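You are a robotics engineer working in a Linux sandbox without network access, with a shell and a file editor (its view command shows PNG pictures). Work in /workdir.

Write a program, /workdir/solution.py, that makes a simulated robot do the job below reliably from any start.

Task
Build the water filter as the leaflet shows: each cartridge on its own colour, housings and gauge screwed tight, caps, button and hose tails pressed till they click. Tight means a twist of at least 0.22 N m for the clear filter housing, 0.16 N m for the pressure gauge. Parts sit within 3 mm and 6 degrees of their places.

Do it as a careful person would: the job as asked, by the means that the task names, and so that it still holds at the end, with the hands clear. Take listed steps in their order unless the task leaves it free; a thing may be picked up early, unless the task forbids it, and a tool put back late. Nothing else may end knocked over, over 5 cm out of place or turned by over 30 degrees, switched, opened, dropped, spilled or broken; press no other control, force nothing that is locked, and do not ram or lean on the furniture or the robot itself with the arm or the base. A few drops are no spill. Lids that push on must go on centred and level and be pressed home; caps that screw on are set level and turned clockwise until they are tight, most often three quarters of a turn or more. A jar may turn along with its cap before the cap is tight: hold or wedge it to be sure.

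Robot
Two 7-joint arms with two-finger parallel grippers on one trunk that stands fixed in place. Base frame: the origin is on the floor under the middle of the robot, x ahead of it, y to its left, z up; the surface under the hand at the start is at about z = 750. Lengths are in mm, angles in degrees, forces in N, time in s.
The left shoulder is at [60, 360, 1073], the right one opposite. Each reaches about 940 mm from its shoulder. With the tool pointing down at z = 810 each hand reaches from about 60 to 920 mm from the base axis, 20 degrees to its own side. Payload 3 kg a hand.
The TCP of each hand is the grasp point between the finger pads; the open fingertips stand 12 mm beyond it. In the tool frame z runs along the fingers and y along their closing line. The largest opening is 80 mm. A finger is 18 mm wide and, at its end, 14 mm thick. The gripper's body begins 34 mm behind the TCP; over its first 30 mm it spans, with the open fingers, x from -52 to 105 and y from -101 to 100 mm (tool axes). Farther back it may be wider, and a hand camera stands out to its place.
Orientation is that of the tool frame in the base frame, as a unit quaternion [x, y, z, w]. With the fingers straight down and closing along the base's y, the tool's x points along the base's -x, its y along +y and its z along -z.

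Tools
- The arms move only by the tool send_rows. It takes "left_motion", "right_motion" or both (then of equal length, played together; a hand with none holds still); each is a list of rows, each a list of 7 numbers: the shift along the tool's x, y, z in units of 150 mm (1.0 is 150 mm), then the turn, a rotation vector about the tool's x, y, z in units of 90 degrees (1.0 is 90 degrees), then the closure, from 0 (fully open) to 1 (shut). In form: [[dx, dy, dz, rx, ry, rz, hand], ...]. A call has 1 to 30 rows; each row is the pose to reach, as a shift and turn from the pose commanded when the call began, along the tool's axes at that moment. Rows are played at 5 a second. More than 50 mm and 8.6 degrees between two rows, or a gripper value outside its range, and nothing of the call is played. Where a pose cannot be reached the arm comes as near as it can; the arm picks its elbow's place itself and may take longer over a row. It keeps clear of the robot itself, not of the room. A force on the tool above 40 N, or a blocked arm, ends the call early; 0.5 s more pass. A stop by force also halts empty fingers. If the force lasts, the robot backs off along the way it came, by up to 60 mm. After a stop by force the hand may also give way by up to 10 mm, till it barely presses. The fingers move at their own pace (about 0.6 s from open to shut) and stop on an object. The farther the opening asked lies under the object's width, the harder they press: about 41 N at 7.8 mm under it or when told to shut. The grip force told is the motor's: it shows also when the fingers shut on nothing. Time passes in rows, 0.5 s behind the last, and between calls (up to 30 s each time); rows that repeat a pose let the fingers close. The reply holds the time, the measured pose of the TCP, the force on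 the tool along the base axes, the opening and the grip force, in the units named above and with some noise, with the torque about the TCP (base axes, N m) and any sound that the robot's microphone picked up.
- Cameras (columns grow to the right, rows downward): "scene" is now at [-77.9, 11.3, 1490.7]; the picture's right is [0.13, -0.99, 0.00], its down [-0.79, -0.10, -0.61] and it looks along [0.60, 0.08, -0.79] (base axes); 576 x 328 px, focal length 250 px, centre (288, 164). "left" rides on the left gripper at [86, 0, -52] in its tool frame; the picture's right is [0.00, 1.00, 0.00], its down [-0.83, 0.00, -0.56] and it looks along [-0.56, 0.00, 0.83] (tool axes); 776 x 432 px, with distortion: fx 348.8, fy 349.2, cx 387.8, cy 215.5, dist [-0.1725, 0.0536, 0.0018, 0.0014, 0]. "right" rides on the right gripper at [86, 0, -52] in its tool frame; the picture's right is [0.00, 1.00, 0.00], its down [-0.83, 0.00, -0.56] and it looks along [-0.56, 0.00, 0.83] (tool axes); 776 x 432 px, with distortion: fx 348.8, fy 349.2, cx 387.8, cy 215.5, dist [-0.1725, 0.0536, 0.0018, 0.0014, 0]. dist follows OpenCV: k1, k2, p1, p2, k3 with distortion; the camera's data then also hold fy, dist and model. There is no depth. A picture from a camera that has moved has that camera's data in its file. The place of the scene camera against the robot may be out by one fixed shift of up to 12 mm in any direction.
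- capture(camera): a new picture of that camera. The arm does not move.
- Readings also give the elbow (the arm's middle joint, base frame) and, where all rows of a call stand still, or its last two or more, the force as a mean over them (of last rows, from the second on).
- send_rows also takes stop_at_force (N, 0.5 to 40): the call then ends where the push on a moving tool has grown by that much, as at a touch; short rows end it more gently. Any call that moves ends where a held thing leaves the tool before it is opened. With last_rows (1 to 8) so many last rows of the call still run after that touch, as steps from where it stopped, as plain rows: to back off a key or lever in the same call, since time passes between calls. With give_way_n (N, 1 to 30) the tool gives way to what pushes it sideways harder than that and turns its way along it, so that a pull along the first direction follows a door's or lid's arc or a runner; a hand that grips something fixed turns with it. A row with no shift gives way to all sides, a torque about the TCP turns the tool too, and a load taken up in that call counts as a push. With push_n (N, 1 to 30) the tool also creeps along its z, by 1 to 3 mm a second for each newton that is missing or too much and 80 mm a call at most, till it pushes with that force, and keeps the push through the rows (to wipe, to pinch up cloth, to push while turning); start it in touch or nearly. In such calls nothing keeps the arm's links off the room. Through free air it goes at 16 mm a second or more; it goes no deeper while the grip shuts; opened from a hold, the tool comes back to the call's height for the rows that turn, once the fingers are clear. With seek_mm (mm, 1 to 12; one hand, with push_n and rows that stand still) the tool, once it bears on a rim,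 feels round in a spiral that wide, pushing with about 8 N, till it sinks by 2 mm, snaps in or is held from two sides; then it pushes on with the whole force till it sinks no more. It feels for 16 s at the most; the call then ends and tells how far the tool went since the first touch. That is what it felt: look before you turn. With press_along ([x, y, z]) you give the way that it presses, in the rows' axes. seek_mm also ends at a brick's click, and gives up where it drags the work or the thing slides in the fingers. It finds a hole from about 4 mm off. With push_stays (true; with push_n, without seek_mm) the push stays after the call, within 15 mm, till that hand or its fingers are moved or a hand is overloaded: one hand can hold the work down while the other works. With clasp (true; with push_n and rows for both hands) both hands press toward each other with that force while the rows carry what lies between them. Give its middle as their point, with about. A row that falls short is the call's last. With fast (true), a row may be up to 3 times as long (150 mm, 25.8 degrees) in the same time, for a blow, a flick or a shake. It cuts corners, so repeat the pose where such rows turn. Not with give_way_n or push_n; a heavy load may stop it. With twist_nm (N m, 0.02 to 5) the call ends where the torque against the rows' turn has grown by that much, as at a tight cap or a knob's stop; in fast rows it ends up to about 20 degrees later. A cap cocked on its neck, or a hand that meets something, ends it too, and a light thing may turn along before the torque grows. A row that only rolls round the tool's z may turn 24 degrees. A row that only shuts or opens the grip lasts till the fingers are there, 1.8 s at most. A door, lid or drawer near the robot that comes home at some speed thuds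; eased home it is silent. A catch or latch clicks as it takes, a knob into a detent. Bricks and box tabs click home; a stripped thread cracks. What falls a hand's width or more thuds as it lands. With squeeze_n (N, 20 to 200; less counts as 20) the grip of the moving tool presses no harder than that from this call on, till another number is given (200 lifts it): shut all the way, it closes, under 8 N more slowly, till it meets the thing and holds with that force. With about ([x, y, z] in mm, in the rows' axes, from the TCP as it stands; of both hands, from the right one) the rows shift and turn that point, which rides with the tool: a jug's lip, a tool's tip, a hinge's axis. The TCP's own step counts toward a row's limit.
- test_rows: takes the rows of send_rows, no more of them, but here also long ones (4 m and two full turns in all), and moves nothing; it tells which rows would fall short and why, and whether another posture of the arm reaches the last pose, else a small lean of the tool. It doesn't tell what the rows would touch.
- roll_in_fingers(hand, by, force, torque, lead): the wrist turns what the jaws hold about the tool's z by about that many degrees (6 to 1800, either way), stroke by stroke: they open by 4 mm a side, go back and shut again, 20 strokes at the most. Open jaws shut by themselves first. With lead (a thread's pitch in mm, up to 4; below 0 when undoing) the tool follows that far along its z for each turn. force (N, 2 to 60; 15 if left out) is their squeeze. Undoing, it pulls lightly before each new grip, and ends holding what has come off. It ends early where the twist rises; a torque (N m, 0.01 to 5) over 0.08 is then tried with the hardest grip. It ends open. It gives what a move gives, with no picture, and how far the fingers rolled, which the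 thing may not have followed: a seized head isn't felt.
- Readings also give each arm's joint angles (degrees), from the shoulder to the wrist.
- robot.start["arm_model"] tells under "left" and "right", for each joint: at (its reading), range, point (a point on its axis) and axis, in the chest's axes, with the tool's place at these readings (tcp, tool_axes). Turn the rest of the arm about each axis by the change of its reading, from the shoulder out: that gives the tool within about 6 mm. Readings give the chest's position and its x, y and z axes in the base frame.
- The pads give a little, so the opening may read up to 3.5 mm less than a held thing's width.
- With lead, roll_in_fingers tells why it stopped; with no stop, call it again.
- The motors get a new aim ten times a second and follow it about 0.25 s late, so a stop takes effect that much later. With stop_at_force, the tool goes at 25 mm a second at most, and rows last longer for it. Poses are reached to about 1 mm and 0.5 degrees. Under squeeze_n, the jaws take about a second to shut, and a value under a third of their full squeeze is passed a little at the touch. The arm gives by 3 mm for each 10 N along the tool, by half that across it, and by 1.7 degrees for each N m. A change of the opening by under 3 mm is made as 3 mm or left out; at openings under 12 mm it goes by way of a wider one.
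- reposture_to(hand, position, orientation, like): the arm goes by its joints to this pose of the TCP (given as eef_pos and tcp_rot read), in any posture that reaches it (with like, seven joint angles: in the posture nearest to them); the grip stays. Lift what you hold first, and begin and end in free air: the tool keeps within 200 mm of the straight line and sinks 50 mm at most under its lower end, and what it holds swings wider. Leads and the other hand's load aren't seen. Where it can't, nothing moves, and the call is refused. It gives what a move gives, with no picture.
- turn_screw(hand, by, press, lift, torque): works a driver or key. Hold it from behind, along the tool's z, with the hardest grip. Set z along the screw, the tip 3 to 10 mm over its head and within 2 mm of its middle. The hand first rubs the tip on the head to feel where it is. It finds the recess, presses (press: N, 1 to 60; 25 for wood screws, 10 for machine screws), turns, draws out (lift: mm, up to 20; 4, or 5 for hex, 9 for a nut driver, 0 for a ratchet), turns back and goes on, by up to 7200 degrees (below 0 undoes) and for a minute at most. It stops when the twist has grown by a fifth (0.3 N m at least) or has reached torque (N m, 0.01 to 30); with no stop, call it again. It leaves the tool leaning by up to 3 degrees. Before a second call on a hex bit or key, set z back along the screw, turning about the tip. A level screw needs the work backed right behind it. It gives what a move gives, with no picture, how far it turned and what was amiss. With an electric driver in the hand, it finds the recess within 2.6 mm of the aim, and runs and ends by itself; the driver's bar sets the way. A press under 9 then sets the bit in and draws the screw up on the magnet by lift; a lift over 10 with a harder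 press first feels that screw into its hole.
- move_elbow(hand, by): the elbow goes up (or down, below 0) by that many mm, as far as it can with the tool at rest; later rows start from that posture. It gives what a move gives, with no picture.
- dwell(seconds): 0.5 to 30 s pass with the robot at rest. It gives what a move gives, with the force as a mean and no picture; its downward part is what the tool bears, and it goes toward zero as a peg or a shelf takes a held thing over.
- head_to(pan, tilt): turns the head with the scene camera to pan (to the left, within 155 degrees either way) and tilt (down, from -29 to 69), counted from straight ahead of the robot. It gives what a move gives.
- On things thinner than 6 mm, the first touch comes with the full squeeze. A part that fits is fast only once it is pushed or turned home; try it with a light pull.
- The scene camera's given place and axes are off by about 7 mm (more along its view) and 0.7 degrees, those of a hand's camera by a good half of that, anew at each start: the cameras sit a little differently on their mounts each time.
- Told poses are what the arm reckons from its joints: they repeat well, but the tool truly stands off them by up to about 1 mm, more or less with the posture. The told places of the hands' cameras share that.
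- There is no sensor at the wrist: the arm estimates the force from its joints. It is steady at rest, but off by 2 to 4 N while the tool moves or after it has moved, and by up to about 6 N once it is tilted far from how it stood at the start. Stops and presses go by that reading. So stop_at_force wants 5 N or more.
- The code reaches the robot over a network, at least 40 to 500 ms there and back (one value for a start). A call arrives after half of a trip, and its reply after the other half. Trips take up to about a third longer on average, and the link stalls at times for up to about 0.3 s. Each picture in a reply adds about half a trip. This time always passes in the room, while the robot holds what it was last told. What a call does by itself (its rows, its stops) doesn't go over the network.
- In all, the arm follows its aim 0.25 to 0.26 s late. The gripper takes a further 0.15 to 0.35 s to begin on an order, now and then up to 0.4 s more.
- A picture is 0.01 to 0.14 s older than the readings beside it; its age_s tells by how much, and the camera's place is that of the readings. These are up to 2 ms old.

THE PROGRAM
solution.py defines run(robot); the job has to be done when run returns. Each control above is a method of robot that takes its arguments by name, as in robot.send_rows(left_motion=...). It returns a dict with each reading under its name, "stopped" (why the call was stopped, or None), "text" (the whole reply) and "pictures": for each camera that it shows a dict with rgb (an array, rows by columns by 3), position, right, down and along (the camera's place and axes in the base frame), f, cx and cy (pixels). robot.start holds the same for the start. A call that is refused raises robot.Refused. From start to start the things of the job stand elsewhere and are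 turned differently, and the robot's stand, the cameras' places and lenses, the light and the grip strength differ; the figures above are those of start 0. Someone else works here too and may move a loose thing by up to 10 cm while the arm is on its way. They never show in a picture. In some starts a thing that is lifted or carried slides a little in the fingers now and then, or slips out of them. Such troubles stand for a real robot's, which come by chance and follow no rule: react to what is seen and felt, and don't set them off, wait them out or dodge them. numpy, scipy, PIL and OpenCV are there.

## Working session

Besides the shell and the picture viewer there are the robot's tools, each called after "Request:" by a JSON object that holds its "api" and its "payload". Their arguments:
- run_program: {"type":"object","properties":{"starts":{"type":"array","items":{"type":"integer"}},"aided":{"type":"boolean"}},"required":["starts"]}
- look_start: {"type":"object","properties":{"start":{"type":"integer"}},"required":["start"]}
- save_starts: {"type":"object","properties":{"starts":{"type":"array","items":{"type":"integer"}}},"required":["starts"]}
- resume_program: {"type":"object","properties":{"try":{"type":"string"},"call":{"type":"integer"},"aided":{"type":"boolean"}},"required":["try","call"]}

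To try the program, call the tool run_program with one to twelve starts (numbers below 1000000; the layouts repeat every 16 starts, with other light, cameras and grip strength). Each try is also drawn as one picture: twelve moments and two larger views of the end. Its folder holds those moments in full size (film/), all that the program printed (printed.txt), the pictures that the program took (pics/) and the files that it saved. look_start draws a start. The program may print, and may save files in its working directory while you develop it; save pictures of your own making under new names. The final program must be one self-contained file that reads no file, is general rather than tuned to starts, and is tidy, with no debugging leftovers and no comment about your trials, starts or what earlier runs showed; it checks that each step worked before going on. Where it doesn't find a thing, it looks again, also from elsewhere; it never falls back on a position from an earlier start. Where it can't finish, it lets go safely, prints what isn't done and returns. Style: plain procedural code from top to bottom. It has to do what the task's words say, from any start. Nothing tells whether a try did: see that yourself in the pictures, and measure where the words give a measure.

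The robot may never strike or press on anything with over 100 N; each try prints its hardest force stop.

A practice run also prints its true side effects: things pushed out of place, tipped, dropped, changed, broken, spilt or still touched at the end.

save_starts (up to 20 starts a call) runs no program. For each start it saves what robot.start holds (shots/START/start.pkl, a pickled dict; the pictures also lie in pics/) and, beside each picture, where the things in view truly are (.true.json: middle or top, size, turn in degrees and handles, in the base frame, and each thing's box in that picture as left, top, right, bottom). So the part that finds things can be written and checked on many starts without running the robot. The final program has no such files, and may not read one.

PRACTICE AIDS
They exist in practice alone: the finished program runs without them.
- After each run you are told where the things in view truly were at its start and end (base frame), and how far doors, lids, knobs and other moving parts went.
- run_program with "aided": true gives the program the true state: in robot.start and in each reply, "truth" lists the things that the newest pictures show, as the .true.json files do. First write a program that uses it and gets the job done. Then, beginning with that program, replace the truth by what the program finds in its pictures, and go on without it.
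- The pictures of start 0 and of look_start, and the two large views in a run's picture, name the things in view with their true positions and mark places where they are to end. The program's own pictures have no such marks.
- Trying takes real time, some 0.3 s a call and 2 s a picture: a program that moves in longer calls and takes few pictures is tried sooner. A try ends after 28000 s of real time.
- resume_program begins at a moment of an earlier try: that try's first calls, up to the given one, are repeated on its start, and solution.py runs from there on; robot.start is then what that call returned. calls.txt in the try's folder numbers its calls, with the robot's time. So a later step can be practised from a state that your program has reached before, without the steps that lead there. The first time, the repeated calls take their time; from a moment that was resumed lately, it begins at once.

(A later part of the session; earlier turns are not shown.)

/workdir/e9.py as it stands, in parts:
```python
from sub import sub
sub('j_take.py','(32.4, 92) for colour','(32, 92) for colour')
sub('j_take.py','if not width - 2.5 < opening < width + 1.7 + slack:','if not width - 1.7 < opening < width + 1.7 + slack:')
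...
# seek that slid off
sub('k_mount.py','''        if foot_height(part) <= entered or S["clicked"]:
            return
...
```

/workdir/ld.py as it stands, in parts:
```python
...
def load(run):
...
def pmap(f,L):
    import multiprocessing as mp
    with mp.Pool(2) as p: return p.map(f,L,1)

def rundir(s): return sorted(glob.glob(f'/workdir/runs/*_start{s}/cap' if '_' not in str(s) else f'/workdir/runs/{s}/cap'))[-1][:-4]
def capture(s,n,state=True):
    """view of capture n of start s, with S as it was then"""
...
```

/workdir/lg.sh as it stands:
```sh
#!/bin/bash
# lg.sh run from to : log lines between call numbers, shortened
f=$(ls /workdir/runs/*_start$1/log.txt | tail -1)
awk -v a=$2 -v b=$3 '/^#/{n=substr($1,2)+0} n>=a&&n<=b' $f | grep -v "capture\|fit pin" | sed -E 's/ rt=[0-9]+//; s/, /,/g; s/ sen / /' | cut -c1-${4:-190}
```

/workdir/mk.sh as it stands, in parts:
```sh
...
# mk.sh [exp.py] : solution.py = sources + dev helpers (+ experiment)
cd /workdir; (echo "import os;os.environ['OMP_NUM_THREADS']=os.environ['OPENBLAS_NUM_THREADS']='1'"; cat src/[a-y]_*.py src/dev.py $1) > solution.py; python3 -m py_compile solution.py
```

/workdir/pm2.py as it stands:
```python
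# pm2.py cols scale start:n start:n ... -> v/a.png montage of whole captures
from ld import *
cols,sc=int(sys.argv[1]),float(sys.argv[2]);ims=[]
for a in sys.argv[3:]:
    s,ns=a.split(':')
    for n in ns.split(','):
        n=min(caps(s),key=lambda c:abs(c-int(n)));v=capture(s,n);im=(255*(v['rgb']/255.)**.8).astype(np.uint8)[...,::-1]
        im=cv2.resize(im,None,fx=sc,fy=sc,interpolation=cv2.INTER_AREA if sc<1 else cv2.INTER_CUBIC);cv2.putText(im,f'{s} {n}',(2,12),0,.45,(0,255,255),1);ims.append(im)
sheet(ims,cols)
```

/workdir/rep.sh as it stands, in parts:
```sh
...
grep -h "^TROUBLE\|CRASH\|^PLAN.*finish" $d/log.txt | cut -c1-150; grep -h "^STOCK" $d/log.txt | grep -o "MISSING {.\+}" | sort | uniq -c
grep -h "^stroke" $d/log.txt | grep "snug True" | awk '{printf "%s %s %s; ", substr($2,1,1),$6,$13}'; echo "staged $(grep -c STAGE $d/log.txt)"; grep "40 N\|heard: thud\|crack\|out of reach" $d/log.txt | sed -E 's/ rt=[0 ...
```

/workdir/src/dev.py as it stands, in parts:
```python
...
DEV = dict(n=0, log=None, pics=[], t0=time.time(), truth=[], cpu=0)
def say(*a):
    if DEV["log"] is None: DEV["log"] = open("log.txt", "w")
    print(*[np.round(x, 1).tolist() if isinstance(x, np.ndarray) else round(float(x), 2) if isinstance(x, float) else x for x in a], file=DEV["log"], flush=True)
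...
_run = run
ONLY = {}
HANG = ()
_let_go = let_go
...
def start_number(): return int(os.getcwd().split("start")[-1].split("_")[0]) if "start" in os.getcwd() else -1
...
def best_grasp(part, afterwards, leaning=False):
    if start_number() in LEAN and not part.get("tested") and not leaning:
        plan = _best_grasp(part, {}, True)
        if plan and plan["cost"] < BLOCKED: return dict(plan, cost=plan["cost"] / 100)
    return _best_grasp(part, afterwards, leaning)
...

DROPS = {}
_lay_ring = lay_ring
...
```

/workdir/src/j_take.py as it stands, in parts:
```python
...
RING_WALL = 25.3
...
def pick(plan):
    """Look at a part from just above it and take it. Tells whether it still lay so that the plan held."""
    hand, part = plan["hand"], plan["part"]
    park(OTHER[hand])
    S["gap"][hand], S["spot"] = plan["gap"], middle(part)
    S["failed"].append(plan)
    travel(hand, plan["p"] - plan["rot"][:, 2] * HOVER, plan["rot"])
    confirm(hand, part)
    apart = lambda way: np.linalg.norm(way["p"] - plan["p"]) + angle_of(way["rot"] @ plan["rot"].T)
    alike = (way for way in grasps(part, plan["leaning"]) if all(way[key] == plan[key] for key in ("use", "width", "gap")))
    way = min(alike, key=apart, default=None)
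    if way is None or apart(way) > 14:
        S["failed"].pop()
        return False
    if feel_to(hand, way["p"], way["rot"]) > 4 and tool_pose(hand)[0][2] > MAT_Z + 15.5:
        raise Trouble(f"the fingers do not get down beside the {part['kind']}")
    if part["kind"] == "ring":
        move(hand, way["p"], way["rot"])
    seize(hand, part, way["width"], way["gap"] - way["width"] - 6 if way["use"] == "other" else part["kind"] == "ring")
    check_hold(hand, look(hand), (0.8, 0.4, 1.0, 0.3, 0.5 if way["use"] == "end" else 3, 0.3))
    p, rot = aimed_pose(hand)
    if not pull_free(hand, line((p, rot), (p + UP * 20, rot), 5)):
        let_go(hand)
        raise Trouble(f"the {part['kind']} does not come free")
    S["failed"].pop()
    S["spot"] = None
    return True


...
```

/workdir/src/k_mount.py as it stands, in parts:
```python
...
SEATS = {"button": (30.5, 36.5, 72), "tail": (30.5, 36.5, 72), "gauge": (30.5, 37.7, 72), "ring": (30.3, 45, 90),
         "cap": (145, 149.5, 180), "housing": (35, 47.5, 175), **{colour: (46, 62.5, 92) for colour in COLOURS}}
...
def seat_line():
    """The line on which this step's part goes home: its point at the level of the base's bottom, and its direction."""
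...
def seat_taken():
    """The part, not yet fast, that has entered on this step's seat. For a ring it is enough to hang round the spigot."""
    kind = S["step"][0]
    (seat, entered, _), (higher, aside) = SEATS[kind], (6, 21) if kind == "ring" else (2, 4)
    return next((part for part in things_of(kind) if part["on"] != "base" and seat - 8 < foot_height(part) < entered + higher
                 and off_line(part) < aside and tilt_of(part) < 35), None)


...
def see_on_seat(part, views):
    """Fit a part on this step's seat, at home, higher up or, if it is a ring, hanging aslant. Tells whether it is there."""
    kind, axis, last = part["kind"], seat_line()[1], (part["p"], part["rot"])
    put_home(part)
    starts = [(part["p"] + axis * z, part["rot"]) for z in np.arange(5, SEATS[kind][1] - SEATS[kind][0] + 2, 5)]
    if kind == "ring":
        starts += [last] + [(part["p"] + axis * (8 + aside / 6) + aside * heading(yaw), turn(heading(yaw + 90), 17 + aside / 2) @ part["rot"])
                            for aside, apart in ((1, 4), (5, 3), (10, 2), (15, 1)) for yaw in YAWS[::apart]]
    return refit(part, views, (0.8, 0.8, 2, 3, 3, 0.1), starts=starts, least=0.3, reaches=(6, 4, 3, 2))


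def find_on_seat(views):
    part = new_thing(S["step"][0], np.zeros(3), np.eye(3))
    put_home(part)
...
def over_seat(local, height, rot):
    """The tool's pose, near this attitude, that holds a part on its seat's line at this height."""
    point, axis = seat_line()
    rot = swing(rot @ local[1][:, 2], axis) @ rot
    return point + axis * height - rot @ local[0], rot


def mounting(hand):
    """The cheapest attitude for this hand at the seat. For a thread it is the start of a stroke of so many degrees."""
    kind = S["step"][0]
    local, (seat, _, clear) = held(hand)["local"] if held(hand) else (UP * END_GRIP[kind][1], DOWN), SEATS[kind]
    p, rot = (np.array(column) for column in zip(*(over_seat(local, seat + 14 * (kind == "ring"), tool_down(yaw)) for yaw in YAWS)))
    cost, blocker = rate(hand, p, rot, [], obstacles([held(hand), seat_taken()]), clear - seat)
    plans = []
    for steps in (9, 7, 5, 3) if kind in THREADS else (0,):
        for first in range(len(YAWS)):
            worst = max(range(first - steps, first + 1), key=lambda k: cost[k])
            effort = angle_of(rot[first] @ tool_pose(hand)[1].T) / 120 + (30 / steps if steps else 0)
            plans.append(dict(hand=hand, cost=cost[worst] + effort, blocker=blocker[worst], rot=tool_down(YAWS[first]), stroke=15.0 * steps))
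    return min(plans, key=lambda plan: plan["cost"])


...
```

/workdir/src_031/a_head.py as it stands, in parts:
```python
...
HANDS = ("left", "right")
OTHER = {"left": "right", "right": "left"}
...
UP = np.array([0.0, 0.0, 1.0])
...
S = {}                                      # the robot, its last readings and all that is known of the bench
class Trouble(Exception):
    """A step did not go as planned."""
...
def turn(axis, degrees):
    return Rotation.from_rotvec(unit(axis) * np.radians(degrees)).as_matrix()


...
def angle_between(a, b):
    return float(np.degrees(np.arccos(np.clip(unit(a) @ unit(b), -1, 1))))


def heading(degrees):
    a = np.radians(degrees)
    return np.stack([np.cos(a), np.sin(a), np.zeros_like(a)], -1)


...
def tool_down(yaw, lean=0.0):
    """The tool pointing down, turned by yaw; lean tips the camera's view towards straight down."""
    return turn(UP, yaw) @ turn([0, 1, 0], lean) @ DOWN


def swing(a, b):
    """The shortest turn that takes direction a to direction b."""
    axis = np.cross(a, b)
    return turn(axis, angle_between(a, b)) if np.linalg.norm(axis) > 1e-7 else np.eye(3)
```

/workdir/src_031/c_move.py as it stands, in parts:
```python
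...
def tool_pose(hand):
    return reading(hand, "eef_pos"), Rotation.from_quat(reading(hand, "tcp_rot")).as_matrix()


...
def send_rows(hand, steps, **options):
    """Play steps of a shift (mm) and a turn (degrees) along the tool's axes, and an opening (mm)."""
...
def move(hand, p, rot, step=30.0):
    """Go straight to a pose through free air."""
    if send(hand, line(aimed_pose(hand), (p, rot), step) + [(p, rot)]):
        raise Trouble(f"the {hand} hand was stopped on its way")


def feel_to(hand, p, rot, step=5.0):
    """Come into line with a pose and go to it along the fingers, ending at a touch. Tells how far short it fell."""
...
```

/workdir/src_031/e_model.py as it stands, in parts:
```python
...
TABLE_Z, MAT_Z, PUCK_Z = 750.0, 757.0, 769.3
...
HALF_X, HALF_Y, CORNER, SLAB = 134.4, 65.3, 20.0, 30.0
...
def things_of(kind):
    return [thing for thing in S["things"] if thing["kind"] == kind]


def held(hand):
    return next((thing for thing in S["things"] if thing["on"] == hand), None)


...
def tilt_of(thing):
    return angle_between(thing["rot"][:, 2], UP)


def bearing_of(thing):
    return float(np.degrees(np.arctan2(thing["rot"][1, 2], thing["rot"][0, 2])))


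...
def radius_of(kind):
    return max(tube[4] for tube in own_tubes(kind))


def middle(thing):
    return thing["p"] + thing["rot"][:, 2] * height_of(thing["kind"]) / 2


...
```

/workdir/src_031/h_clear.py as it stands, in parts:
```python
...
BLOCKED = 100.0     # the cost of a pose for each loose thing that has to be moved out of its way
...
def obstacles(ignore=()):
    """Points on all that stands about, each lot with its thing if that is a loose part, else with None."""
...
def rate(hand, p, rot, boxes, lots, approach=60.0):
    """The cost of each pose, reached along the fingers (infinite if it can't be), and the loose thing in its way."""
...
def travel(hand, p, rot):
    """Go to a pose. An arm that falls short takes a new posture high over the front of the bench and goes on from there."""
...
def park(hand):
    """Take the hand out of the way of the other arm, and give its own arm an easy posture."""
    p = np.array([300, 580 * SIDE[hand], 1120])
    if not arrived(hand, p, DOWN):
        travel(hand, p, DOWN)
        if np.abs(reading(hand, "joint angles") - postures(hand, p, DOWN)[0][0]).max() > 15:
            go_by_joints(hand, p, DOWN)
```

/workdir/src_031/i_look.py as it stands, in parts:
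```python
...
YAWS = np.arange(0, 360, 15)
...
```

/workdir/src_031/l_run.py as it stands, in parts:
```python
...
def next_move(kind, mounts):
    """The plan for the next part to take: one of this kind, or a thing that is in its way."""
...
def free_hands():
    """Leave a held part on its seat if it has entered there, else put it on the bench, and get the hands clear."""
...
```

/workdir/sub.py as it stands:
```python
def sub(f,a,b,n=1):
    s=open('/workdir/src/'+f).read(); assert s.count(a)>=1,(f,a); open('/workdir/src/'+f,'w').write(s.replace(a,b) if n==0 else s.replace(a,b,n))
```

```bash
cd /workdir; python3 - <<'E'
from sub import sub
sub('j_take.py', '''    if kind == "ring":
        for yaw in YAWS:
            aligned = swing(UP, axis) @ tool_down(yaw)
            for n, rot in enumerate((aligned, tool_down(yaw))[:1 + (tilt > 5)]):
                ways += [("end", 2 * n, width, 14, foot + axis * 2.5 + side * RING_WALL * aligned[:, 1] - rot[:, 2] * (height - 2.5), rot)
                         for side in (-1, 1)]
''', '''    if kind == "ring":
        behind = height - 2.5 - 4 * (tilt > 12)     # with nothing under it, the wall must come well between the pads
        for yaw in YAWS:
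            aligned = swing(UP, axis) @ tool_down(yaw)
            for n, rot in enumerate((aligned, tool_down(yaw))[:1 + (tilt > 5)]):
                ways += [("end", 2 * n, width, 14, foot + axis * 2.5 + side * RING_WALL * aligned[:, 1] - rot[:, 2] * behind, rot)
                         for side in (-1, 1)]
''')
sub('j_take.py', '''    if feel_to(hand, way["p"], way["rot"]) > 4 and tool_pose(hand)[0][2] > MAT_Z + 15.5:
        raise Trouble(f"the fingers do not get down beside the {part['kind']}")
    if part["kind"] == "ring":
        move(hand, way["p"], way["rot"])
''', '''    short = feel_to(hand, way["p"], way["rot"])
    if part["kind"] == "ring":
        move(hand, way["p"] - way["rot"][:, 2] * max(short - 3, 0), way["rot"])
    elif short > 4 and tool_pose(hand)[0][2] > MAT_Z + 15.5:
        raise Trouble(f"the fingers do not get down beside the {part['kind']}")
''')
sub('k_mount.py', '''    cost, blocker = rate(hand, p, rot, [], obstacles([held(hand), seat_taken()]), clear - seat)
    plans = []
''', '''    (point, axis), lots, plans = seat_line(), obstacles([held(hand), seat_taken()]), []
    cost, blocker = rate(hand, p, rot, [], lots, clear - seat)
    for stray, points in lots:
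        if stray and np.linalg.norm(np.cross(points - point, axis), axis=1).min() < radius_of(kind) + 1:
            cost, blocker = cost + BLOCKED, [stray] * len(p)
''')
E
cat > t70.py <<'E'
from ld import *
def one(a):
    s,n,step=a
    v=capture(s,n);S['failed']=[];S['step']=step;S.update(pickle.load(open(rundir(s)+'/maps.pkl','rb')));S['shelf']=740;S['failures']=1
    S['base']=things_of('base')[0]
    out=[]
    point,axis=seat_line()
    ring=things_of('ring')[0]
    for d,tilt,z in ((24,46,21),(28,39,20),(31,21,13),(38,20,12),(46,20,11),(54,0,2.5)):
        row=[]
        for b in range(0,360,45):
            rot=turn(heading(b+90),tilt); c=point+axis*(SLAB+z)+d*heading(b)
            ring.update(p=c-rot[:,2]*2.5,rot=rot,on=None)
            mounts={h:mounting(h) for h in HANDS}
            try:
                p=next_move('ring',mounts)
                rel=(p['p']+p['rot'][:,2]*12-middle(ring))
                row.append(f"{'R' if p['part'] is ring else p['part']['kind'][0]}{'m' if p['mount'] else ''}{'L' if p['leaning'] else ''} c{p['cost']:.0f} a{angle_between(rel*(1,1,0),heading(b)):.0f} d{-(rel@rot[:,2]):.1f}")
            except Trouble as e: row.append('NONE')
        out.append(f"{s} {step[1]} d={d} "+' | '.join(row))
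    return '\n'.join(out)
if __name__=='__main__':
    for r in pmap(one,[(305,162,('ring','black')),(304,138,('ring','orange'))]): print(r)
E
./mk.sh; cat ld.py | head -30; ls runs/032_start305/cap | sort -n | tr '\n' ' '; ls runs/032_start304/cap | sort -n | tr '\n' ' '
```

```text
import os;os.environ['OMP_NUM_THREADS']=os.environ['OPENBLAS_NUM_THREADS']='1'
import pickle,time,sys,glob
exec(''.join(open(f).read() for f in sorted(glob.glob('/workdir/src/[a-y]_*.py'))))
cv2.setNumThreads(0);np.set_printoptions(precision=2,suppress=True,linewidth=170)
def say(*a): print(*[round(x,2) if isinstance(x,float) else x for x in a])
MOUNT=(np.array([86.4,0,-52.1]),np.array([[0,1,0],[-.827,0,-.5622],[-.5622,0,.827]]).T)
def load(run):
    d=pickle.load(open(glob.glob(f'/workdir/runs/{run}')[-1]+'/pics.pkl','rb'))
    st=d['start']
    S.clear()
    S.update(reading=st,aim={},gap={h:80. for h in HANDS},chest=np.array(st['chest position']),arms={h:{k:np.array(v) for k,v in st['arm_model'][h].items()} for h in HANDS},fix={},gain={},things=[],leaflet=[],lost=set(),failed=[],mount={h:MOUNT for h in HANDS})
    for h in HANDS: S['arms'][h]['axis']=unit(S['arms'][h]['axis'])
    V=[];T={}
    for e in d['pics']:
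        S['reading']=e['r']
        v=make_view(e['pic'],e['cam'] if e['cam']!='scene' else None);v['n']=e['n'];v['r']=e['r'];V.append(v)
        for t in e['truth'] or []: T[(t['name'],tuple(t['centre']))]=t
    return V,list(T.values()),d
import os
def survey_of(run,V): return [v for v in V if v['hand'] and v['gap']>70][:10 if run[:3]=='006' else 14]
def loadc(run):
    V,T,d=load(run);f='/workdir/v/fix_'+run.replace('*','')+'.pkl'
    if os.path.exists(f): S['fix'],S['pts']=pickle.load(open(f,'rb'))
    else:
        S['pts']=calibrate(survey_of(run,V));pickle.dump((S['fix'],S['pts']),open(f,'wb'))
    for v in V:
        if v['hand']: correct(v,S['fix'][v['hand']])
    return V,T,d
KN={'blue':'base','red':'ring','white':'white','black':'black','orange':'orange','brass':'tail','yellow':'button','pressure':'gauge','green':'cap','clear':'housing'}
def truth_things(T):
4.pkl 6.pkl 8.pkl 10.pkl 12.pkl 14.pkl 16.pkl 18.pkl 22.pkl 24.pkl 26.pkl 28.pkl 30.pkl 32.pkl 34.pkl 36.pkl 40.pkl 43.pkl 46.pkl 48.pkl 57.pkl 60.pkl 65.pkl 67.pkl 72.pkl 76.pkl 78.pkl 94.pkl 97.pkl 107.pkl 110.pkl 115.pkl 117.pkl 122.pkl 127.pkl 129.pkl 147.pkl 152.pkl 159.pkl 161.pkl 163.pkl 166.pkl 178.pkl 181.pkl 185.pkl 192.pkl 194.pkl 196.pkl 199.pkl 211.pkl 215.pkl 219.pkl 226.pkl 228.pkl 231.pkl 233.pkl 245.pkl 4.pkl 6.pkl 8.pkl 10.pkl 12.pkl 14.pkl 16.pkl 18.pkl 21.pkl 23.pkl 25.pkl 27.pkl 29.pkl 31.pkl 33.pkl 35.pkl 37.pkl 40.pkl 44.pkl 46.pkl 51.pkl 55.pkl 57.pkl 74.pkl 77.pkl 86.pkl 89.pkl 94.pkl 96.pkl 101.pkl 105.pkl 107.pkl 124.pkl 128.pkl 135.pkl 137.pkl 139.pkl 143.pkl 155.pkl 158.pkl 162.pkl 169.pkl 171.pkl 173.pkl 178.pkl 190.pkl 192.pkl 196.pkl 203.pkl 205.pkl 207.pkl 210.pkl 223.pkl 
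```

```bash
cd /workdir; sed -i "s/(305,162,('ring','black')),(304,138,('ring','orange'))/(305,147,('ring','black')),(304,124,('ring','orange'))/" t70.py; time timeout 570 python3 t70.py
```

```text
305 black d=24 R c7 a111 d2.7 | R c7 a111 d2.7 | R c7 a111 d2.7 | R c7 a111 d2.7 | R c7 a111 d2.7 | R c7 a111 d2.7 | R c7 a111 d2.7 | R c7 a111 d2.7
305 black d=28 R c8 a114 d3.0 | R c8 a114 d3.0 | R c8 a127 d3.0 | R c7 a127 d3.0 | R c8 a127 d3.0 | R c8 a127 d3.0 | R c8 a127 d3.0 | R c8 a114 d3.0
305 black d=31 R c12 a61 d3.7 | R c17 a61 d3.7 | R c14 a61 d3.7 | R c14 a61 d3.7 | R c13 a61 d3.7 | R c13 a61 d3.7 | R c13 a61 d3.7 | R c13 a61 d3.7
305 black d=38 R c8 a90 d3.7 | R c9 a90 d3.7 | R c10 a90 d3.7 | R c9 a107 d4.0 | R c9 a90 d3.7 | R c8 a107 d4.0 | R c8 a90 d3.7 | R c8 a93 d4.0
305 black d=46 R c5 a104 d3.7 | R c7 a118 d3.7 | R c7 a118 d3.7 | R c6 a118 d3.7 | R c6 a118 d3.7 | R c6 a118 d3.7 | R c6 a118 d3.7 | R c6 a104 d3.7
305 black d=54 R c10 a45 d-0.1 | R c14 a135 d-0.1 | R c13 a135 d-0.1 | RL c51 a52 d-2.3 | R c4 a0 d-0.1 | RL c51 a82 d-2.3 | R c12 a135 d-0.1 | R c11 a90 d-0.1
304 orange d=24 R c8 a111 d2.7 | R c8 a111 d2.7 | R c8 a111 d2.7 | R c8 a111 d2.7 | R c8 a111 d2.7 | R c8 a111 d2.7 | R c8 a111 d2.7 | R c8 a111 d2.7
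304 orange d=28 R c9 a127 d3.0 | R c9 a127 d3.0 | R c9 a127 d3.0 | R c9 a127 d3.0 | R c9 a127 d3.0 | R c9 a127 d3.0 | R c9 a127 d3.0 | R c9 a127 d3.0
304 orange d=31 R c33 a32 d1.6 | R c13 a61 d3.7 | R c15 a61 d3.7 | R c12 a61 d3.7 | R c13 a61 d3.7 | R c14 a61 d3.7 | R c14 a61 d3.7 | R c14 a61 d3.7
304 orange d=38 R c9 a90 d3.7 | R c10 a90 d3.7 | R c9 a107 d4.0 | R c10 a90 d3.7 | R c9 a90 d3.7 | R c10 a90 d3.7 | R c9 a90 d3.7 | R c9 a107 d4.0
304 orange d=46 R c7 a118 d3.7 | R c8 a118 d3.7 | R c7 a118 d3.7 | R c7 a118 d3.7 | R c7 a104 d3.7 | R c7 a118 d3.7 | R c7 a118 d3.7 | R c8 a118 d3.7
304 orange d=54 R c17 a105 d-0.2 | R c17 a105 d-0.2 | R c8 a0 d-0.2 | R c14 a45 d-0.2 | R c8 a15 d-0.2 | R c14 a135 d-0.2 | R c15 a105 d-0.2 | R c15 a15 d-0.2
real	2m54.400s
user	4m57.670s
sys	0m19.659s
```

```bash
cd /workdir; python3 - <<'E'
s=open('src/dev.py').read()
s=s[:s.index("DROPS = {}")]
s=s.replace("ONLY = {}\n","ONLY = {}\n")
s+='''
TOSS = (310, 311, 312, 313, 314, 315)
_mount, _note_trouble, _install2 = mount, note_trouble, install
def mount(hand):
    k, done = start_number(), DEV.setdefault("drops", {})
    if k not in TOSS or S["step"] in done: return _mount(hand)
    done[S["step"]] = 1; dice = np.random.default_rng(k * 100 + len(done))
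    part, plan = held(hand), mounting(hand)
    if dice.random() > 0.6 or plan["cost"] >= BLOCKED: return _mount(hand)
    park(OTHER[hand]); kind = part["kind"]
    p, rot = over_seat(part["local"], SEATS[kind][2], plan["rot"]); p = p + heading(dice.uniform(0, 360)) * dice.uniform(10, 70)
    travel(hand, p, rot); say("DROP", S["step"], tool_pose(hand)[0] - seat_line()[0])
    gap = part["width"] + 12
    send_rows(hand, [((0, 0, 0), (0, 0, 0), gap)] * 2); send_rows(hand, [((0, 0, -20), (0, 0, 0), gap), ((0, 0, -30), (0, 0, 0), 0)] + [((0, 0, -30), (0, 0, 0), 0)] * 3)
    raise Trouble(f"the {kind} has slipped")
def note_trouble(error):
    _note_trouble(error)
    if start_number() in TOSS and S["failures"] > 5: raise Trouble("given up")
def install(kind):
    if start_number() not in TOSS: return _install2(kind)
    place = S["step"][1]
    if kind == "housing" and place != "black" or kind in ("cap", "housing") and not any(t["on"] for t in things_of(place)): return
    try: _install2(kind)
    except Trouble as e:
        say("GAVEUP", S["step"], e); print("GAVEUP", S["step"])
        try: free_hands()
        except Trouble: pass
'''
open('src/dev.py','w').write(s)
E
./mk.sh; grep -n "^ONLY" src/dev.py
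```

```text
45:ONLY = {}
```

Request:
{"api": "run_program", "payload": {"starts": [310,311,312,313,314,315], "aided": true}}

```text
start 310: the program ran to its end; ended at 1867 s after 741 calls; force stops 1, the hardest at 40 N; side effects: none; picture: runs/033_start310/film.png
truly, at the start (base frame, mm): blue filter base middle [680.0, 60.0, 790.0], turned -90.0 degrees; red sealing ring middle [548.0, -250.0, 772.0], turned -90.0 degrees; white sediment cartridge middle [565.0, 217.0, 810.0], turned 163.0 degrees; red sealing ring middle [640.0, -250.0, 772.0], turned -90.0 degrees; black carbon cartridge middle [803.0, 290.0, 803.0], turned -12.0 degrees; red sealing ring middle [732.0, -250.0, 772.0], turned -90.0 degrees; orange resin cartridge middle [558.0, 305.0, 810.0], turned -145.0 degrees; brass hose tail middle [605.0, -140.0, 766.0], turned -17.0 degrees; brass hose tail middle [512.0, 204.0, 766.0], turned -18.0 degrees; yellow air vent button middle [485.0, -118.0, 762.0], turned 35.0 degrees; pressure gauge middle [532.0, 52.0, 772.0], turned 72.0 degrees; green end cap middle [552.0, -8.0, 764.0], turned -151.0 degrees; green end cap middle [572.0, -85.0, 764.0], turned 38.0 degrees; green end cap middle [716.0, -118.0, 764.0], turned -79.0 degrees; clear filter housing middle [641.0, 265.0, 833.0], turned -173.0 degrees; clear filter housing middle [536.0, 134.0, 785.0], turned -55.0 degrees
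truly, at the end (base frame, mm): blue filter base middle [683.0, 58.0, 790.0], turned -90.0 degrees; red sealing ring middle [704.0, 144.0, 790.0], turned -107.0 degrees; red sealing ring middle [738.0, -70.0, 781.0], turned -119.0 degrees; black carbon cartridge middle [705.0, 58.0, 856.0], turned -6.0 degrees; red sealing ring middle [705.0, 57.0, 790.0], turned -91.0 degrees; orange resin cartridge middle [706.0, -27.0, 856.0], turned -147.0 degrees; brass hose tail middle [640.0, 166.0, 806.0], turned 108.0 degrees; brass hose tail middle [641.0, -50.0, 806.0], turned 106.0 degrees; yellow air vent button middle [641.0, 15.0, 796.0], turned 168.0 degrees; pressure gauge middle [640.0, 100.0, 802.0], turned -48.0 degrees; green end cap middle [705.0, 58.0, 909.0], turned -148.0 degrees; green end cap middle [706.0, -27.0, 909.0], turned 37.0 degrees; green end cap middle [717.0, -117.0, 764.0], turned -79.0 degrees; clear filter housing middle [704.0, 58.0, 868.0], turned 180.0 degrees; clear filter housing middle [594.0, -409.0, 826.0], turned 116.0 degrees; clear filter housing middle [853.0, 370.0, 777.0], turned -49.0 degrees
Trying again because the button has slipped.
Trying again because the tail has slipped.
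Trying again because the ring has slipped.
Trying again because the fingers did not get the ring.
Trying again because the ring has slipped.
Trying again because the ring is not where it was.
Trying again because the ring is not where it was.
Trying again because the ring is not where it was.
GAVEUP ('ring', 'orange')
Trying again because the white has slipped.
Trying again because the white is not to be seen.
Trying again because the white is not to be seen.
Trying again because the left hand does not get to [ 143. -422.  912.].
Trying again because the left hand does not get to [  95. -420. 1005.].
GAVEUP ('white', 'white')
Trying again because the black has slipped.
The water filter is built.

start 311: the program ran to its end; ended at 1924 s after 710 calls; force stops 0; side effects: none; picture: runs/033_start311/film.png
truly, at the start (base frame, mm): blue filter base middle [530.0, 10.0, 790.0], turned -90.0 degrees; red sealing ring middle [398.0, -300.0, 772.0], turned -90.0 degrees; white sediment cartridge middle [541.0, 197.0, 810.0], turned 154.0 degrees; red sealing ring middle [490.0, -300.0, 772.0], turned -90.0 degrees; black carbon cartridge middle [613.0, 224.0, 810.0], turned -163.0 degrees; red sealing ring middle [582.0, -300.0, 772.0], turned -90.0 degrees; orange resin cartridge middle [503.0, 294.0, 810.0], turned -145.0 degrees; brass hose tail middle [360.0, 256.0, 766.0], turned -177.0 degrees; brass hose tail middle [418.0, 215.0, 766.0], turned -45.0 degrees; yellow air vent button middle [326.0, 83.0, 760.0], turned -84.0 degrees; pressure gauge middle [415.0, -9.0, 772.0], turned 50.0 degrees; green end cap middle [372.0, -96.0, 764.0], turned -49.0 degrees; green end cap middle [508.0, -154.0, 764.0], turned 71.0 degrees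; green end cap middle [663.0, -236.0, 757.0], turned 101.0 degrees; clear filter housing middle [396.0, 393.0, 783.0], turned 36.0 degrees; clear filter housing middle [411.0, 79.0, 785.0], turned -152.0 degrees
truly, at the end (base frame, mm): blue filter base middle [530.0, 9.0, 790.0], turned -90.0 degrees; red sealing ring middle [550.0, -76.0, 790.0], turned -91.0 degrees; white sediment cartridge middle [551.0, 94.0, 856.0], turned 147.0 degrees; red sealing ring middle [551.0, 8.0, 790.0], turned -90.0 degrees; black carbon cartridge middle [504.0, -2.0, 840.0], turned -162.0 degrees; red sealing ring middle [551.0, 93.0, 790.0], turned 11.0 degrees; orange resin cartridge middle [551.0, -77.0, 856.0], turned 60.0 degrees; brass hose tail middle [487.0, 117.0, 806.0], turned 119.0 degrees; brass hose tail middle [482.0, -154.0, 766.0], turned 173.0 degrees; yellow air vent button middle [486.0, -34.0, 796.0], turned -39.0 degrees; pressure gauge middle [487.0, 51.0, 802.0], turned -145.0 degrees; green end cap middle [551.0, 94.0, 909.0], turned -49.0 degrees; green end cap middle [509.0, -153.0, 764.0], turned 71.0 degrees; green end cap middle [576.0, 43.0, 794.0], turned 101.0 degrees; clear filter housing middle [396.0, 394.0, 783.0], turned 36.0 degrees; clear filter housing middle [521.0, -470.0, 826.0], turned 125.0 degrees
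Trying again because the tail has slipped.
Trying again because the tail has slipped.
Trying again because no hand can get at the cap.
Trying again because no hand can get at the cap.
Trying again because no hand can get at the cap.
Trying again because no hand can get at the cap.
GAVEUP ('tail', 'out')
Trying again because the gauge has slipped.
Trying again because the ring has slipped.
Trying again because the fingers did not get the ring.
Trying again because the white has slipped.
Trying again because the black has slipped.
Trying again because the fingers do not get down beside the black.
Trying again because the fingers do not get down beside the black.
Trying again because the fingers do not get down beside the black.
Trying again because the fingers do not get down beside the black.
GAVEUP ('black', 'black')
Trying again because the orange has slipped.
Trying again because the cap has slipped.
Trying again because no hand can get at the tail.
Trying again because no hand can get at the tail.
Trying again because no hand can get at the tail.
Trying again because no hand can get at the tail.
Trying again because no hand can get at the tail.
GAVEUP ('cap', 'orange')
The water filter is built.

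start 312: the program ran to its end; ended at 2155 s after 895 calls; force stops 2, the hardest at 40 N; side effects: none; picture: runs/033_start312/film.png
truly, at the start (base frame, mm): blue filter base middle [525.0, 36.0, 790.0], turned -104.0 degrees; red sealing ring middle [398.0, -250.0, 772.0], turned -90.0 degrees; white sediment cartridge middle [370.0, 106.0, 810.0], turned -156.0 degrees; red sealing ring middle [490.0, -250.0, 772.0], turned -90.0 degrees; black carbon cartridge middle [560.0, 219.0, 810.0], turned 169.0 degrees; red sealing ring middle [582.0, -250.0, 772.0], turned -90.0 degrees; orange resin cartridge middle [401.0, 355.0, 810.0], turned 54.0 degrees; brass hose tail middle [335.0, 345.0, 761.0], turned -164.0 degrees; brass hose tail middle [353.0, 42.0, 766.0], turned -52.0 degrees; yellow air vent button middle [393.0, -64.0, 766.0], turned -137.0 degrees; pressure gauge middle [499.0, 254.0, 772.0], turned 143.0 degrees; green end cap middle [330.0, -27.0, 757.0], turned 73.0 degrees; green end cap middle [340.0, -152.0, 763.0], turned 33.0 degrees; green end cap middle [664.0, -227.0, 757.0], turned -105.0 degrees; clear filter housing middle [331.0, 195.0, 782.0], turned -126.0 degrees; clear filter housing middle [499.0, 345.0, 785.0], turned -32.0 degrees
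truly, at the end (base frame, mm): blue filter base middle [525.0, 37.0, 790.0], turned -104.0 degrees; red sealing ring middle [525.0, -51.0, 790.0], turned -153.0 degrees; white sediment cartridge middle [566.0, 114.0, 856.0], turned -58.0 degrees; red sealing ring middle [546.0, 32.0, 790.0], turned 167.0 degrees; black carbon cartridge middle [545.0, 32.0, 856.0], turned -53.0 degrees; red sealing ring middle [565.0, 114.0, 790.0], turned -52.0 degrees; orange resin cartridge middle [524.0, -51.0, 856.0], turned 120.0 degrees; brass hose tail middle [509.0, 152.0, 806.0], turned 135.0 degrees; brass hose tail middle [457.0, -58.0, 806.0], turned -91.0 degrees; yellow air vent button middle [473.0, 6.0, 796.0], turned -138.0 degrees; pressure gauge middle [493.0, 88.0, 802.0], turned 158.0 degrees; green end cap middle [524.0, -51.0, 909.0], turned -165.0 degrees; green end cap middle [566.0, 114.0, 909.0], turned -105.0 degrees; clear filter housing middle [330.0, 195.0, 782.0], turned -125.0 degrees; clear filter housing middle [672.0, 30.0, 777.0], turned -8.0 degrees; clear filter housing middle [545.0, 32.0, 868.0], turned -141.0 degrees
Trying again because the button has slipped.
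Trying again because the tail has slipped.
Trying again because the tail has slipped.
Trying again because the gauge has slipped.
Trying again because the ring has slipped.
Trying again because the ring has slipped.
Trying again because the fingers did not get the ring.
Trying again because the ring has slipped.
Trying again because the white has slipped.
Trying again because the white is not where it was.
Trying again because the black has slipped.
Trying again because the orange has slipped.
Trying again because the cap has slipped.
Trying again because the housing has slipped.
Trying again because the housing is not where it was.
The water filter is built.

start 313: the program ran to its end; ended at 1384 s after 581 calls; force stops 0; side effects: none; picture: runs/033_start313/film.png
truly, at the start (base frame, mm): blue filter base middle [530.0, 110.0, 790.0], turned -90.0 degrees; red sealing ring middle [398.0, -200.0, 772.0], turned -90.0 degrees; white sediment cartridge middle [398.0, 203.0, 810.0], turned -95.0 degrees; red sealing ring middle [490.0, -200.0, 772.0], turned -90.0 degrees; black carbon cartridge middle [616.0, 292.0, 810.0], turned 164.0 degrees; red sealing ring middle [582.0, -200.0, 772.0], turned -90.0 degrees; orange resin cartridge middle [422.0, 277.0, 810.0], turned -17.0 degrees; brass hose tail middle [377.0, 252.0, 766.0], turned -57.0 degrees; brass hose tail middle [388.0, -40.0, 766.0], turned -135.0 degrees; yellow air vent button middle [352.0, 175.0, 766.0], turned -31.0 degrees; pressure gauge middle [377.0, 111.0, 772.0], turned -34.0 degrees; green end cap middle [335.0, -53.0, 761.0], turned -160.0 degrees; green end cap middle [432.0, -62.0, 764.0], turned -78.0 degrees; green end cap middle [609.0, -89.0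, 764.0], turned 135.0 degrees; clear filter housing middle [401.0, 400.0, 785.0], turned 79.0 degrees; clear filter housing middle [495.0, 288.0, 833.0], turned 86.0 degrees
truly, at the end (base frame, mm): blue filter base middle [547.0, 118.0, 790.0], turned -92.0 degrees; red sealing ring middle [564.0, 32.0, 790.0], turned -93.0 degrees; white sediment cartridge middle [571.0, 202.0, 856.0], turned -109.0 degrees; red sealing ring middle [570.0, 202.0, 790.0], turned -104.0 degrees; black carbon cartridge middle [693.0, 80.0, 767.0], turned 180.0 degrees; red sealing ring middle [568.0, 117.0, 790.0], turned -85.0 degrees; orange resin cartridge middle [565.0, 32.0, 856.0], turned -16.0 degrees; brass hose tail middle [500.0, 11.0, 806.0], turned -119.0 degrees; brass hose tail middle [507.0, 227.0, 806.0], turned -130.0 degrees; yellow air vent button middle [502.0, 77.0, 796.0], turned -18.0 degrees; pressure gauge middle [505.0, 162.0, 802.0], turned -21.0 degrees; green end cap middle [565.0, 32.0, 909.0], turned 167.0 degrees; green end cap middle [517.0, 289.0, 764.0], turned -93.0 degrees; green end cap middle [571.0, 202.0, 909.0], turned 135.0 degrees; clear filter housing middle [401.0, 400.0, 785.0], turned 79.0 degrees; clear filter housing middle [489.0, 566.0, 826.0], turned 86.0 degrees
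Trying again because the tail has slipped.
Trying again because the tail has slipped.
Trying again because the gauge has slipped.
Trying again because the ring has slipped.
Trying again because the fingers did not get the ring.
Trying again because the ring has slipped.
Trying again because the base is not where it was.
Trying again because the black has slipped.
Trying again because no hand can get at the black.
Trying again because no hand can get at the black.
Trying again because no hand can get at the black.
Trying again because no hand can get at the black.
GAVEUP ('black', 'black')
Trying again because the cap has slipped.
The water filter is built.

start 314: the program ran to its end; ended at 2016 s after 804 calls; force stops 0; side effects: none; picture: runs/033_start314/film.png
truly, at the start (base frame, mm): blue filter base middle [656.0, 37.0, 790.0], turned -92.0 degrees; red sealing ring middle [498.0, -250.0, 772.0], turned -90.0 degrees; white sediment cartridge middle [528.0, 486.0, 766.0], turned 0.0 degrees; red sealing ring middle [590.0, -250.0, 772.0], turned -90.0 degrees; black carbon cartridge middle [730.0, 309.0, 810.0], turned 72.0 degrees; red sealing ring middle [682.0, -250.0, 772.0], turned -90.0 degrees; orange resin cartridge middle [457.0, -14.0, 810.0], turned 32.0 degrees; brass hose tail middle [504.0, 147.0, 766.0], turned -58.0 degrees; brass hose tail middle [432.0, -214.0, 762.0], turned 179.0 degrees; yellow air vent button middle [553.0, 255.0, 766.0], turned 176.0 degrees; pressure gauge middle [467.0, -111.0, 772.0], turned 123.0 degrees; green end cap middle [515.0, 195.0, 764.0], turned -22.0 degrees; green end cap middle [559.0, -142.0, 764.0], turned 92.0 degrees; green end cap middle [746.0, -160.0, 761.0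], turned 61.0 degrees; clear filter housing middle [477.0, 357.0, 785.0], turned 6.0 degrees; clear filter housing middle [616.0, 339.0, 785.0], turned 16.0 degrees
truly, at the end (base frame, mm): blue filter base middle [656.0, 37.0, 790.0], turned -92.0 degrees; red sealing ring middle [677.0, 37.0, 790.0], turned -91.0 degrees; white sediment cartridge middle [765.0, 27.0, 767.0], turned 2.0 degrees; red sealing ring middle [611.0, -68.0, 790.0], turned -102.0 degrees; black carbon cartridge middle [677.0, 36.0, 856.0], turned 89.0 degrees; orange resin cartridge middle [674.0, -49.0, 856.0], turned -30.0 degrees; brass hose tail middle [609.0, -69.0, 806.0], turned -80.0 degrees; yellow air vent button middle [612.0, -4.0, 796.0], turned 175.0 degrees; pressure gauge middle [615.0, 81.0, 802.0], turned 48.0 degrees; green end cap middle [638.0, 127.0, 794.0], turned -4.0 degrees; green end cap middle [677.0, 36.0, 909.0], turned 109.0 degrees; green end cap middle [674.0, -49.0, 909.0], turned 136.0 degrees; clear filter housing middle [478.0, 356.0, 785.0], turned 6.0 degrees; clear filter housing middle [677.0, 36.0, 868.0], turned 83.0 degrees; clear filter housing middle [567.0, 26.0, 806.0], turned 117.0 degrees; clothes peg jaw middle [650.0, -629.0, 860.0], turned to -0.0 degrees (shut 0.0, open 18.0)
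truly, parts that move: clothes peg jaw turns from 0 (shut) to 18 (open) degrees: -0 at the start, -0 to -0 on the way, -0 at the end; clothes peg jaw turns from 0 (shut) to 18 (open) degrees: -0 at the start, -0 to -0 on the way, -0 at the end; clothes peg jaw turns from 0 (shut) to 18 (open) degrees: -0 at the start, -0 to -0 on the way, -0 at the end
Trying again because the tail has slipped.
Trying again because the tail has slipped.
Trying again because the gauge has slipped.
Trying again because the ring has slipped.
Trying again because the ring has slipped.
Trying again because the ring has slipped.
Trying again because the ring has slipped.
Trying again because no hand can get at the ring.
Trying again because no hand can get at the ring.
Trying again because the fingers did not get the ring.
Trying again because no hand can get at the ring.
GAVEUP ('ring', 'orange')
Trying again because the white has slipped.
Trying again because no hand can get at the white.
Trying again because no hand can get at the white.
Trying again because no hand can get at the white.
Trying again because no hand can get at the white.
GAVEUP ('white', 'white')
Trying again because the orange has slipped.
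Trying again because the orange has slipped.
Trying again because the cap has slipped.
Trying again because the cap has slipped.
Trying again because no hand can get at the cap.
Trying again because no hand can get at the cap.
Trying again because the housing has slipped.
The water filter is built.

start 315: the program ran to its end; ended at 2118 s after 827 calls; force stops 1, the hardest at 40 N; side effects: none; picture: runs/033_start315/film.png
truly, at the start (base frame, mm): blue filter base middle [581.0, -100.0, 790.0], turned 91.0 degrees; red sealing ring middle [406.0, -412.0, 772.0], turned -91.0 degrees; white sediment cartridge middle [421.0, -181.0, 810.0], turned 84.0 degrees; red sealing ring middle [498.0, -413.0, 772.0], turned -91.0 degrees; black carbon cartridge middle [611.0, 74.0, 810.0], turned 59.0 degrees; red sealing ring middle [590.0, -415.0, 772.0], turned -91.0 degrees; orange resin cartridge middle [510.0, 132.0, 810.0], turned 42.0 degrees; brass hose tail middle [381.0, -21.0, 766.0], turned -137.0 degrees; brass hose tail middle [341.0, -162.0, 761.0], turned -138.0 degrees; yellow air vent button middle [362.0, -111.0, 766.0], turned 130.0 degrees; pressure gauge middle [411.0, 37.0, 772.0], turned -173.0 degrees; green end cap middle [336.0, -201.0, 757.0], turned 58.0 degrees; green end cap middle [497.0, -273.0, 764.0], turned -11.0 degrees; green end cap middle [637.0, -289.0, 764.0], turned 58.0 degrees; clear filter housing middle [397.0, 198.0, 784.0], turned 26.0 degrees; clear filter housing middle [495.0, 234.0, 784.0], turned -62.0 degrees
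truly, at the end (base frame, mm): blue filter base middle [579.0, -98.0, 790.0], turned 90.0 degrees; red sealing ring middle [613.0, -53.0, 790.0], turned -94.0 degrees; white sediment cartridge middle [596.0, -215.0, 840.0], turned 84.0 degrees; red sealing ring middle [558.0, -99.0, 790.0], turned -92.0 degrees; black carbon cartridge middle [686.0, -47.0, 767.0], turned -175.0 degrees; red sealing ring middle [557.0, -183.0, 790.0], turned 171.0 degrees; orange resin cartridge middle [559.0, -13.0, 856.0], turned 45.0 degrees; brass hose tail middle [622.0, 9.0, 806.0], turned -61.0 degrees; brass hose tail middle [622.0, -207.0, 806.0], turned 71.0 degrees; yellow air vent button middle [622.0, -56.0, 796.0], turned 145.0 degrees; pressure gauge middle [622.0, -141.0, 802.0], turned -53.0 degrees; green end cap middle [559.0, -13.0, 909.0], turned 57.0 degrees; green end cap middle [494.0, 26.0, 764.0], turned 12.0 degrees; green end cap middle [638.0, -289.0, 764.0], turned 58.0 degrees; clear filter housing middle [398.0, 198.0, 784.0], turned 26.0 degrees; clear filter housing middle [495.0, 235.0, 784.0], turned -62.0 degrees
Trying again because the tail has slipped.
Trying again because the tail has slipped.
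Trying again because the gauge has slipped.
Trying again because the ring has slipped.
Trying again because the ring has slipped.
Trying again because the fingers did not get the ring.
Trying again because the ring has slipped.
Trying again because the ring is not to be seen.
Trying again because the ring is not to be seen.
Trying again because the ring is not to be seen.
Trying again because the ring is not to be seen.
GAVEUP ('ring', 'orange')
Trying again because the white has slipped.
Trying again because the fingers do not get down beside the white.
Trying again because the fingers do not get down beside the white.
Trying again because the fingers do not get down beside the white.
Trying again because the fingers do not get down beside the white.
GAVEUP ('white', 'white')
Trying again because the black has slipped.
Trying again because no hand can get at the black.
Trying again because no hand can get at the black.
Trying again because no hand can get at the black.
Trying again because no hand can get at the black.
GAVEUP ('black', 'black')
Trying again because the cap has slipped.
The water filter is built.
```

```bash
cd /workdir
F='grep -v "fit \(orange\|gauge\|housing\|button\|base\|ring\)\|STOCK"'
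for s in 311 315; do n=$(grep -m1 "TROUBLE.*do not get down" runs/033_start$s/log.txt | sed -E 's/TROUBLE #([0-9]+).*/\1/'); echo "== $s $n"; ./lg.sh $s $((n-6)) $n 170 | grep -v "fit \(orange\|gauge\|housing\|button\|base\|ring\|cap\|tail\)\|STOCK"; done
n=$(grep -m1 "TROUBLE.*ring is not where" runs/033_start310/log.txt | sed -E 's/TROUBLE #([0-9]+).*/\1/'); echo "== 310 $n"; ./lg.sh 310 $((n-7)) $n 170 | grep -v "fit \(orange\|gauge\|housing\|button\|base\|cap\|tail\)\|STOCK"
grep "TROUBLE.*no hand\|TROUBLE.*not to be\|GAVEUP" runs/033_start31[0145]/log.txt | cut -c15-90 | awk '!s[$1 $4 $5 $6 $7 $8 $9 $10]++'
```

```text
== 311 524
#519 t=1356.0  L16 [475.6 16.3 1006.3] F[1.3 0.8 0.1] T-0.09 o80.1 q3=46 q7=16 
PLAN #520 t=1356.0 black>black: left end black [504.0,-1.0,814.0] tilt 0 cost 0 mount
#521 t=1364.5  L13 [503.3 -1.5 912.2] F[1.3 -0.1 0.6] T0.0 o46.9 q3=37 q7=66 
  fit black  0.54/10 moved [-1.6,-1.0,0.5] 2.9d ERR[0.5 0.3 -25.5] tilt 3/0
#523 t=1368.8 stop_=7 L16 [505.6 -2.1 859.4] F[0.8 0.2 0.9] T0.16 o46.9 q3=32 q7=70 STOP row 15 (left hand): F changed by as much as was asked; cp now lies on the row's l
#524 t=1370.6 stop_=7 L5 [504.1 -0.9 859.5] F[0.3 -0.1 0.3] T-0.02 o46.9 q3=32 q7=70 STOP row 5 (left hand): F changed by as much as was asked; cp now lies on the row's l
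TROUBLE #524 the fingers do not get down beside the black
== 315 679
#674 t=1688.0  R16 [628.6 -233.4 1006.4] F[-1.3 -1.3 -1.9] T0.06 o79.6 q3=-20 q7=-125 
PLAN #675 t=1688.0 white>white: right end white [597.0,-215.0,814.0] tilt 0 cost 0 mount
#676 t=1701.5  R27 [596.7 -215.1 912.8] F[0.2 -1.0 -1.0] T0.05 o46.7 q3=-33 q7=6 
  fit white  0.57/11 moved [-4.9,-0.2,0.6] 4.3d ERR[0.0 -0.3 -25.4] tilt 4/0
#678 t=1705.4 stop_=7 R16 [597.6 -214.6 859.7] F[1.0 -2.7 -1.0] T0.03 o46.7 q3=-29 q7=2 STOP row 15 (right hand): F changed by as much as was asked; cp now lies on the ro
#679 t=1706.9 stop_=7 R5 [595.5 -215.1 859.8] F[-1.1 -0.1 -1.7] T-0.02 o46.7 q3=-29 q7=2 STOP row 5 (right hand): F changed by as much as was asked; cp now lies on the ro
TROUBLE #679 the fingers do not get down beside the white
== 310 407
#400 t=972.8  R16 [713.7 -130.7 1006.4] F[-0.9 -0.3 3.4] T0.01 o79.6 q3=18 q7=-31 
#402 t=976.9  R16 [758.7 -124.6 1006.1] F[0.2 -0.1 0.5] T-0.06 o79.6 q3=28 q7=-96 
  fit ring  0.04/-44 moved [0.1,0.0,-0.2] 0.3d -44 -50 -54 -62 -44 -51 -44 -45 -57 -66 -62 -56 -50 -49 -50 -62 -69 -71 -63 -61 -60 -60 -59 -59 -61 -65 -70 -71 -57 -58 -46
PLAN #403 t=976.9 ring>orange: right end ring [740.0,-81.0,801.0] tilt 13 cost 3 mount
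#404 t=991.6  R21 [752.4 -103.5 873.6] F[-0.9 0.2 0.5] T0.09 o13.6 q3=15 q7=-3 
  fit ring  0.18/-8 moved [-2.7,-3.6,0.1] 11.8d ERR[-0.3 -11.4 20.5] tilt 19/51
#406 t=993.2  R4 [751.9 -102.9 953.9] F[0.4 -1.1 0.4] T-0.02 o13.6 q3=16 q7=-4 
  fit ring  0.30/1 moved [-1.8,-1.7,0.1] 8.4d ERR[0.6 -9.2 20.6] tilt 18/51
TROUBLE #407 the ring is not where it was
310/log.txt:GAVEUP ('ring', 'orange') given up
310/log.txt:TROUBLE #501 the white is not to be seen
311/log.txt:TROUBLE #243 no hand can get at the cap
311/log.txt:GAVEUP ('tail', 'out') given up
311/log.txt:TROUBLE #672 no hand can get at the tail
314/log.txt:TROUBLE #407 no hand can get at the ring
314/log.txt:GAVEUP ('ring', 'orange') given up
314/log.txt:TROUBLE #483 no hand can get at the white
314/log.txt:TROUBLE #649 no hand can get at the cap
315/log.txt:TROUBLE #468 the ring is not to be seen
315/log.txt:GAVEUP ('ring', 'orange') given up
315/log.txt:TROUBLE #744 no hand can get at the black
```

```bash
cd /workdir; cat > t71.py <<'E'
from ld import *
def one(a):
    s,n,step,fails=a
    n=min(int(f[:-4]) for f in os.listdir(rundir(s)+'/cap') if int(f[:-4])>=n)
    v=capture(s,n);S['failed']=[];S['step']=step;S.update(pickle.load(open(rundir(s)+'/maps.pkl','rb')));S['shelf']=740;S['failures']=fails
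    S['base']=things_of('base')[0]
    out=[f"== {s} {n}"]
    for t in things_of(step[0])+things_of('cap')*(step[0]!='cap'):
        if t['on']: continue
        p=best_grasp(t,{})
        out.append(f"{t['kind']} {middle(t).round()} tilt {tilt_of(t):.0f} b {bearing_of(t):.0f} -> {p['hand']} {p['use']} c{p['cost']:.0f} L{p['leaning']} blocker {p['blocker'] and (p['blocker']['kind'],middle(p['blocker']).round())}")
    return '\n'.join(out)
if __name__=='__main__':
    for r in pmap(one,[(311,250,('tail','out'),2),(311,265,('tail','out'),4),(314,652,('cap','orange'),2)]): print(r)
E
time python3 t71.py; ./lg.sh 314 640 672 200 | grep "PLAN\|TROUBLE\|DROP"; n=$(ls runs/033_start311/cap | sed 's/.pkl//' | sort -n | awk '$1>=250' | head -1); python3 pm2.py 2 1 311:$n,$((n+2))
```

```text
== 311 250
tail [ 481. -155.  766.] tilt 99 b -69 -> right other c107 LFalse blocker ('cap', array([ 507., -155.,  764.]))
cap [ 661. -236.  757.] tilt 0 b -16 -> right end c0 LFalse blocker None
cap [371. -96. 764.] tilt 0 b 126 -> right end c2 LFalse blocker None
cap [ 507. -155.  764.] tilt 0 b 179 -> right end c101 LFalse blocker ('tail', array([ 481., -155.,  766.]))
== 311 267
tail [ 481. -155.  767.] tilt 99 b -69 -> right other c107 LFalse blocker ('cap', array([ 507., -154.,  764.]))
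cap [ 661. -236.  757.] tilt 0 b -2 -> right end c0 LFalse blocker None
cap [371. -96. 764.] tilt 0 b 142 -> right end c2 LFalse blocker None
cap [ 507. -154.  764.] tilt 0 b 152 -> right end c101 LFalse blocker ('tail', array([ 481., -155.,  767.]))
== 314 652
cap [642. 100. 794.] tilt 0 b 75 -> left other cinf LTrue blocker None
cap [634. -72. 799.] tilt 2 b 84 -> left other cinf LTrue blocker None
DROP ('cap','orange') [-39.2,-23.5,197.5]
TROUBLE #642 the cap has slipped
TROUBLE #649 no hand can get at the cap
TROUBLE #656 no hand can get at the cap
PLAN #663 t=1667.7 cap>orange: right other cap [634.0,-72.0,799.0] tilt 0 cost 109 STAGE
real	0m7.641s
user	0m8.155s
sys	0m1.026s
```

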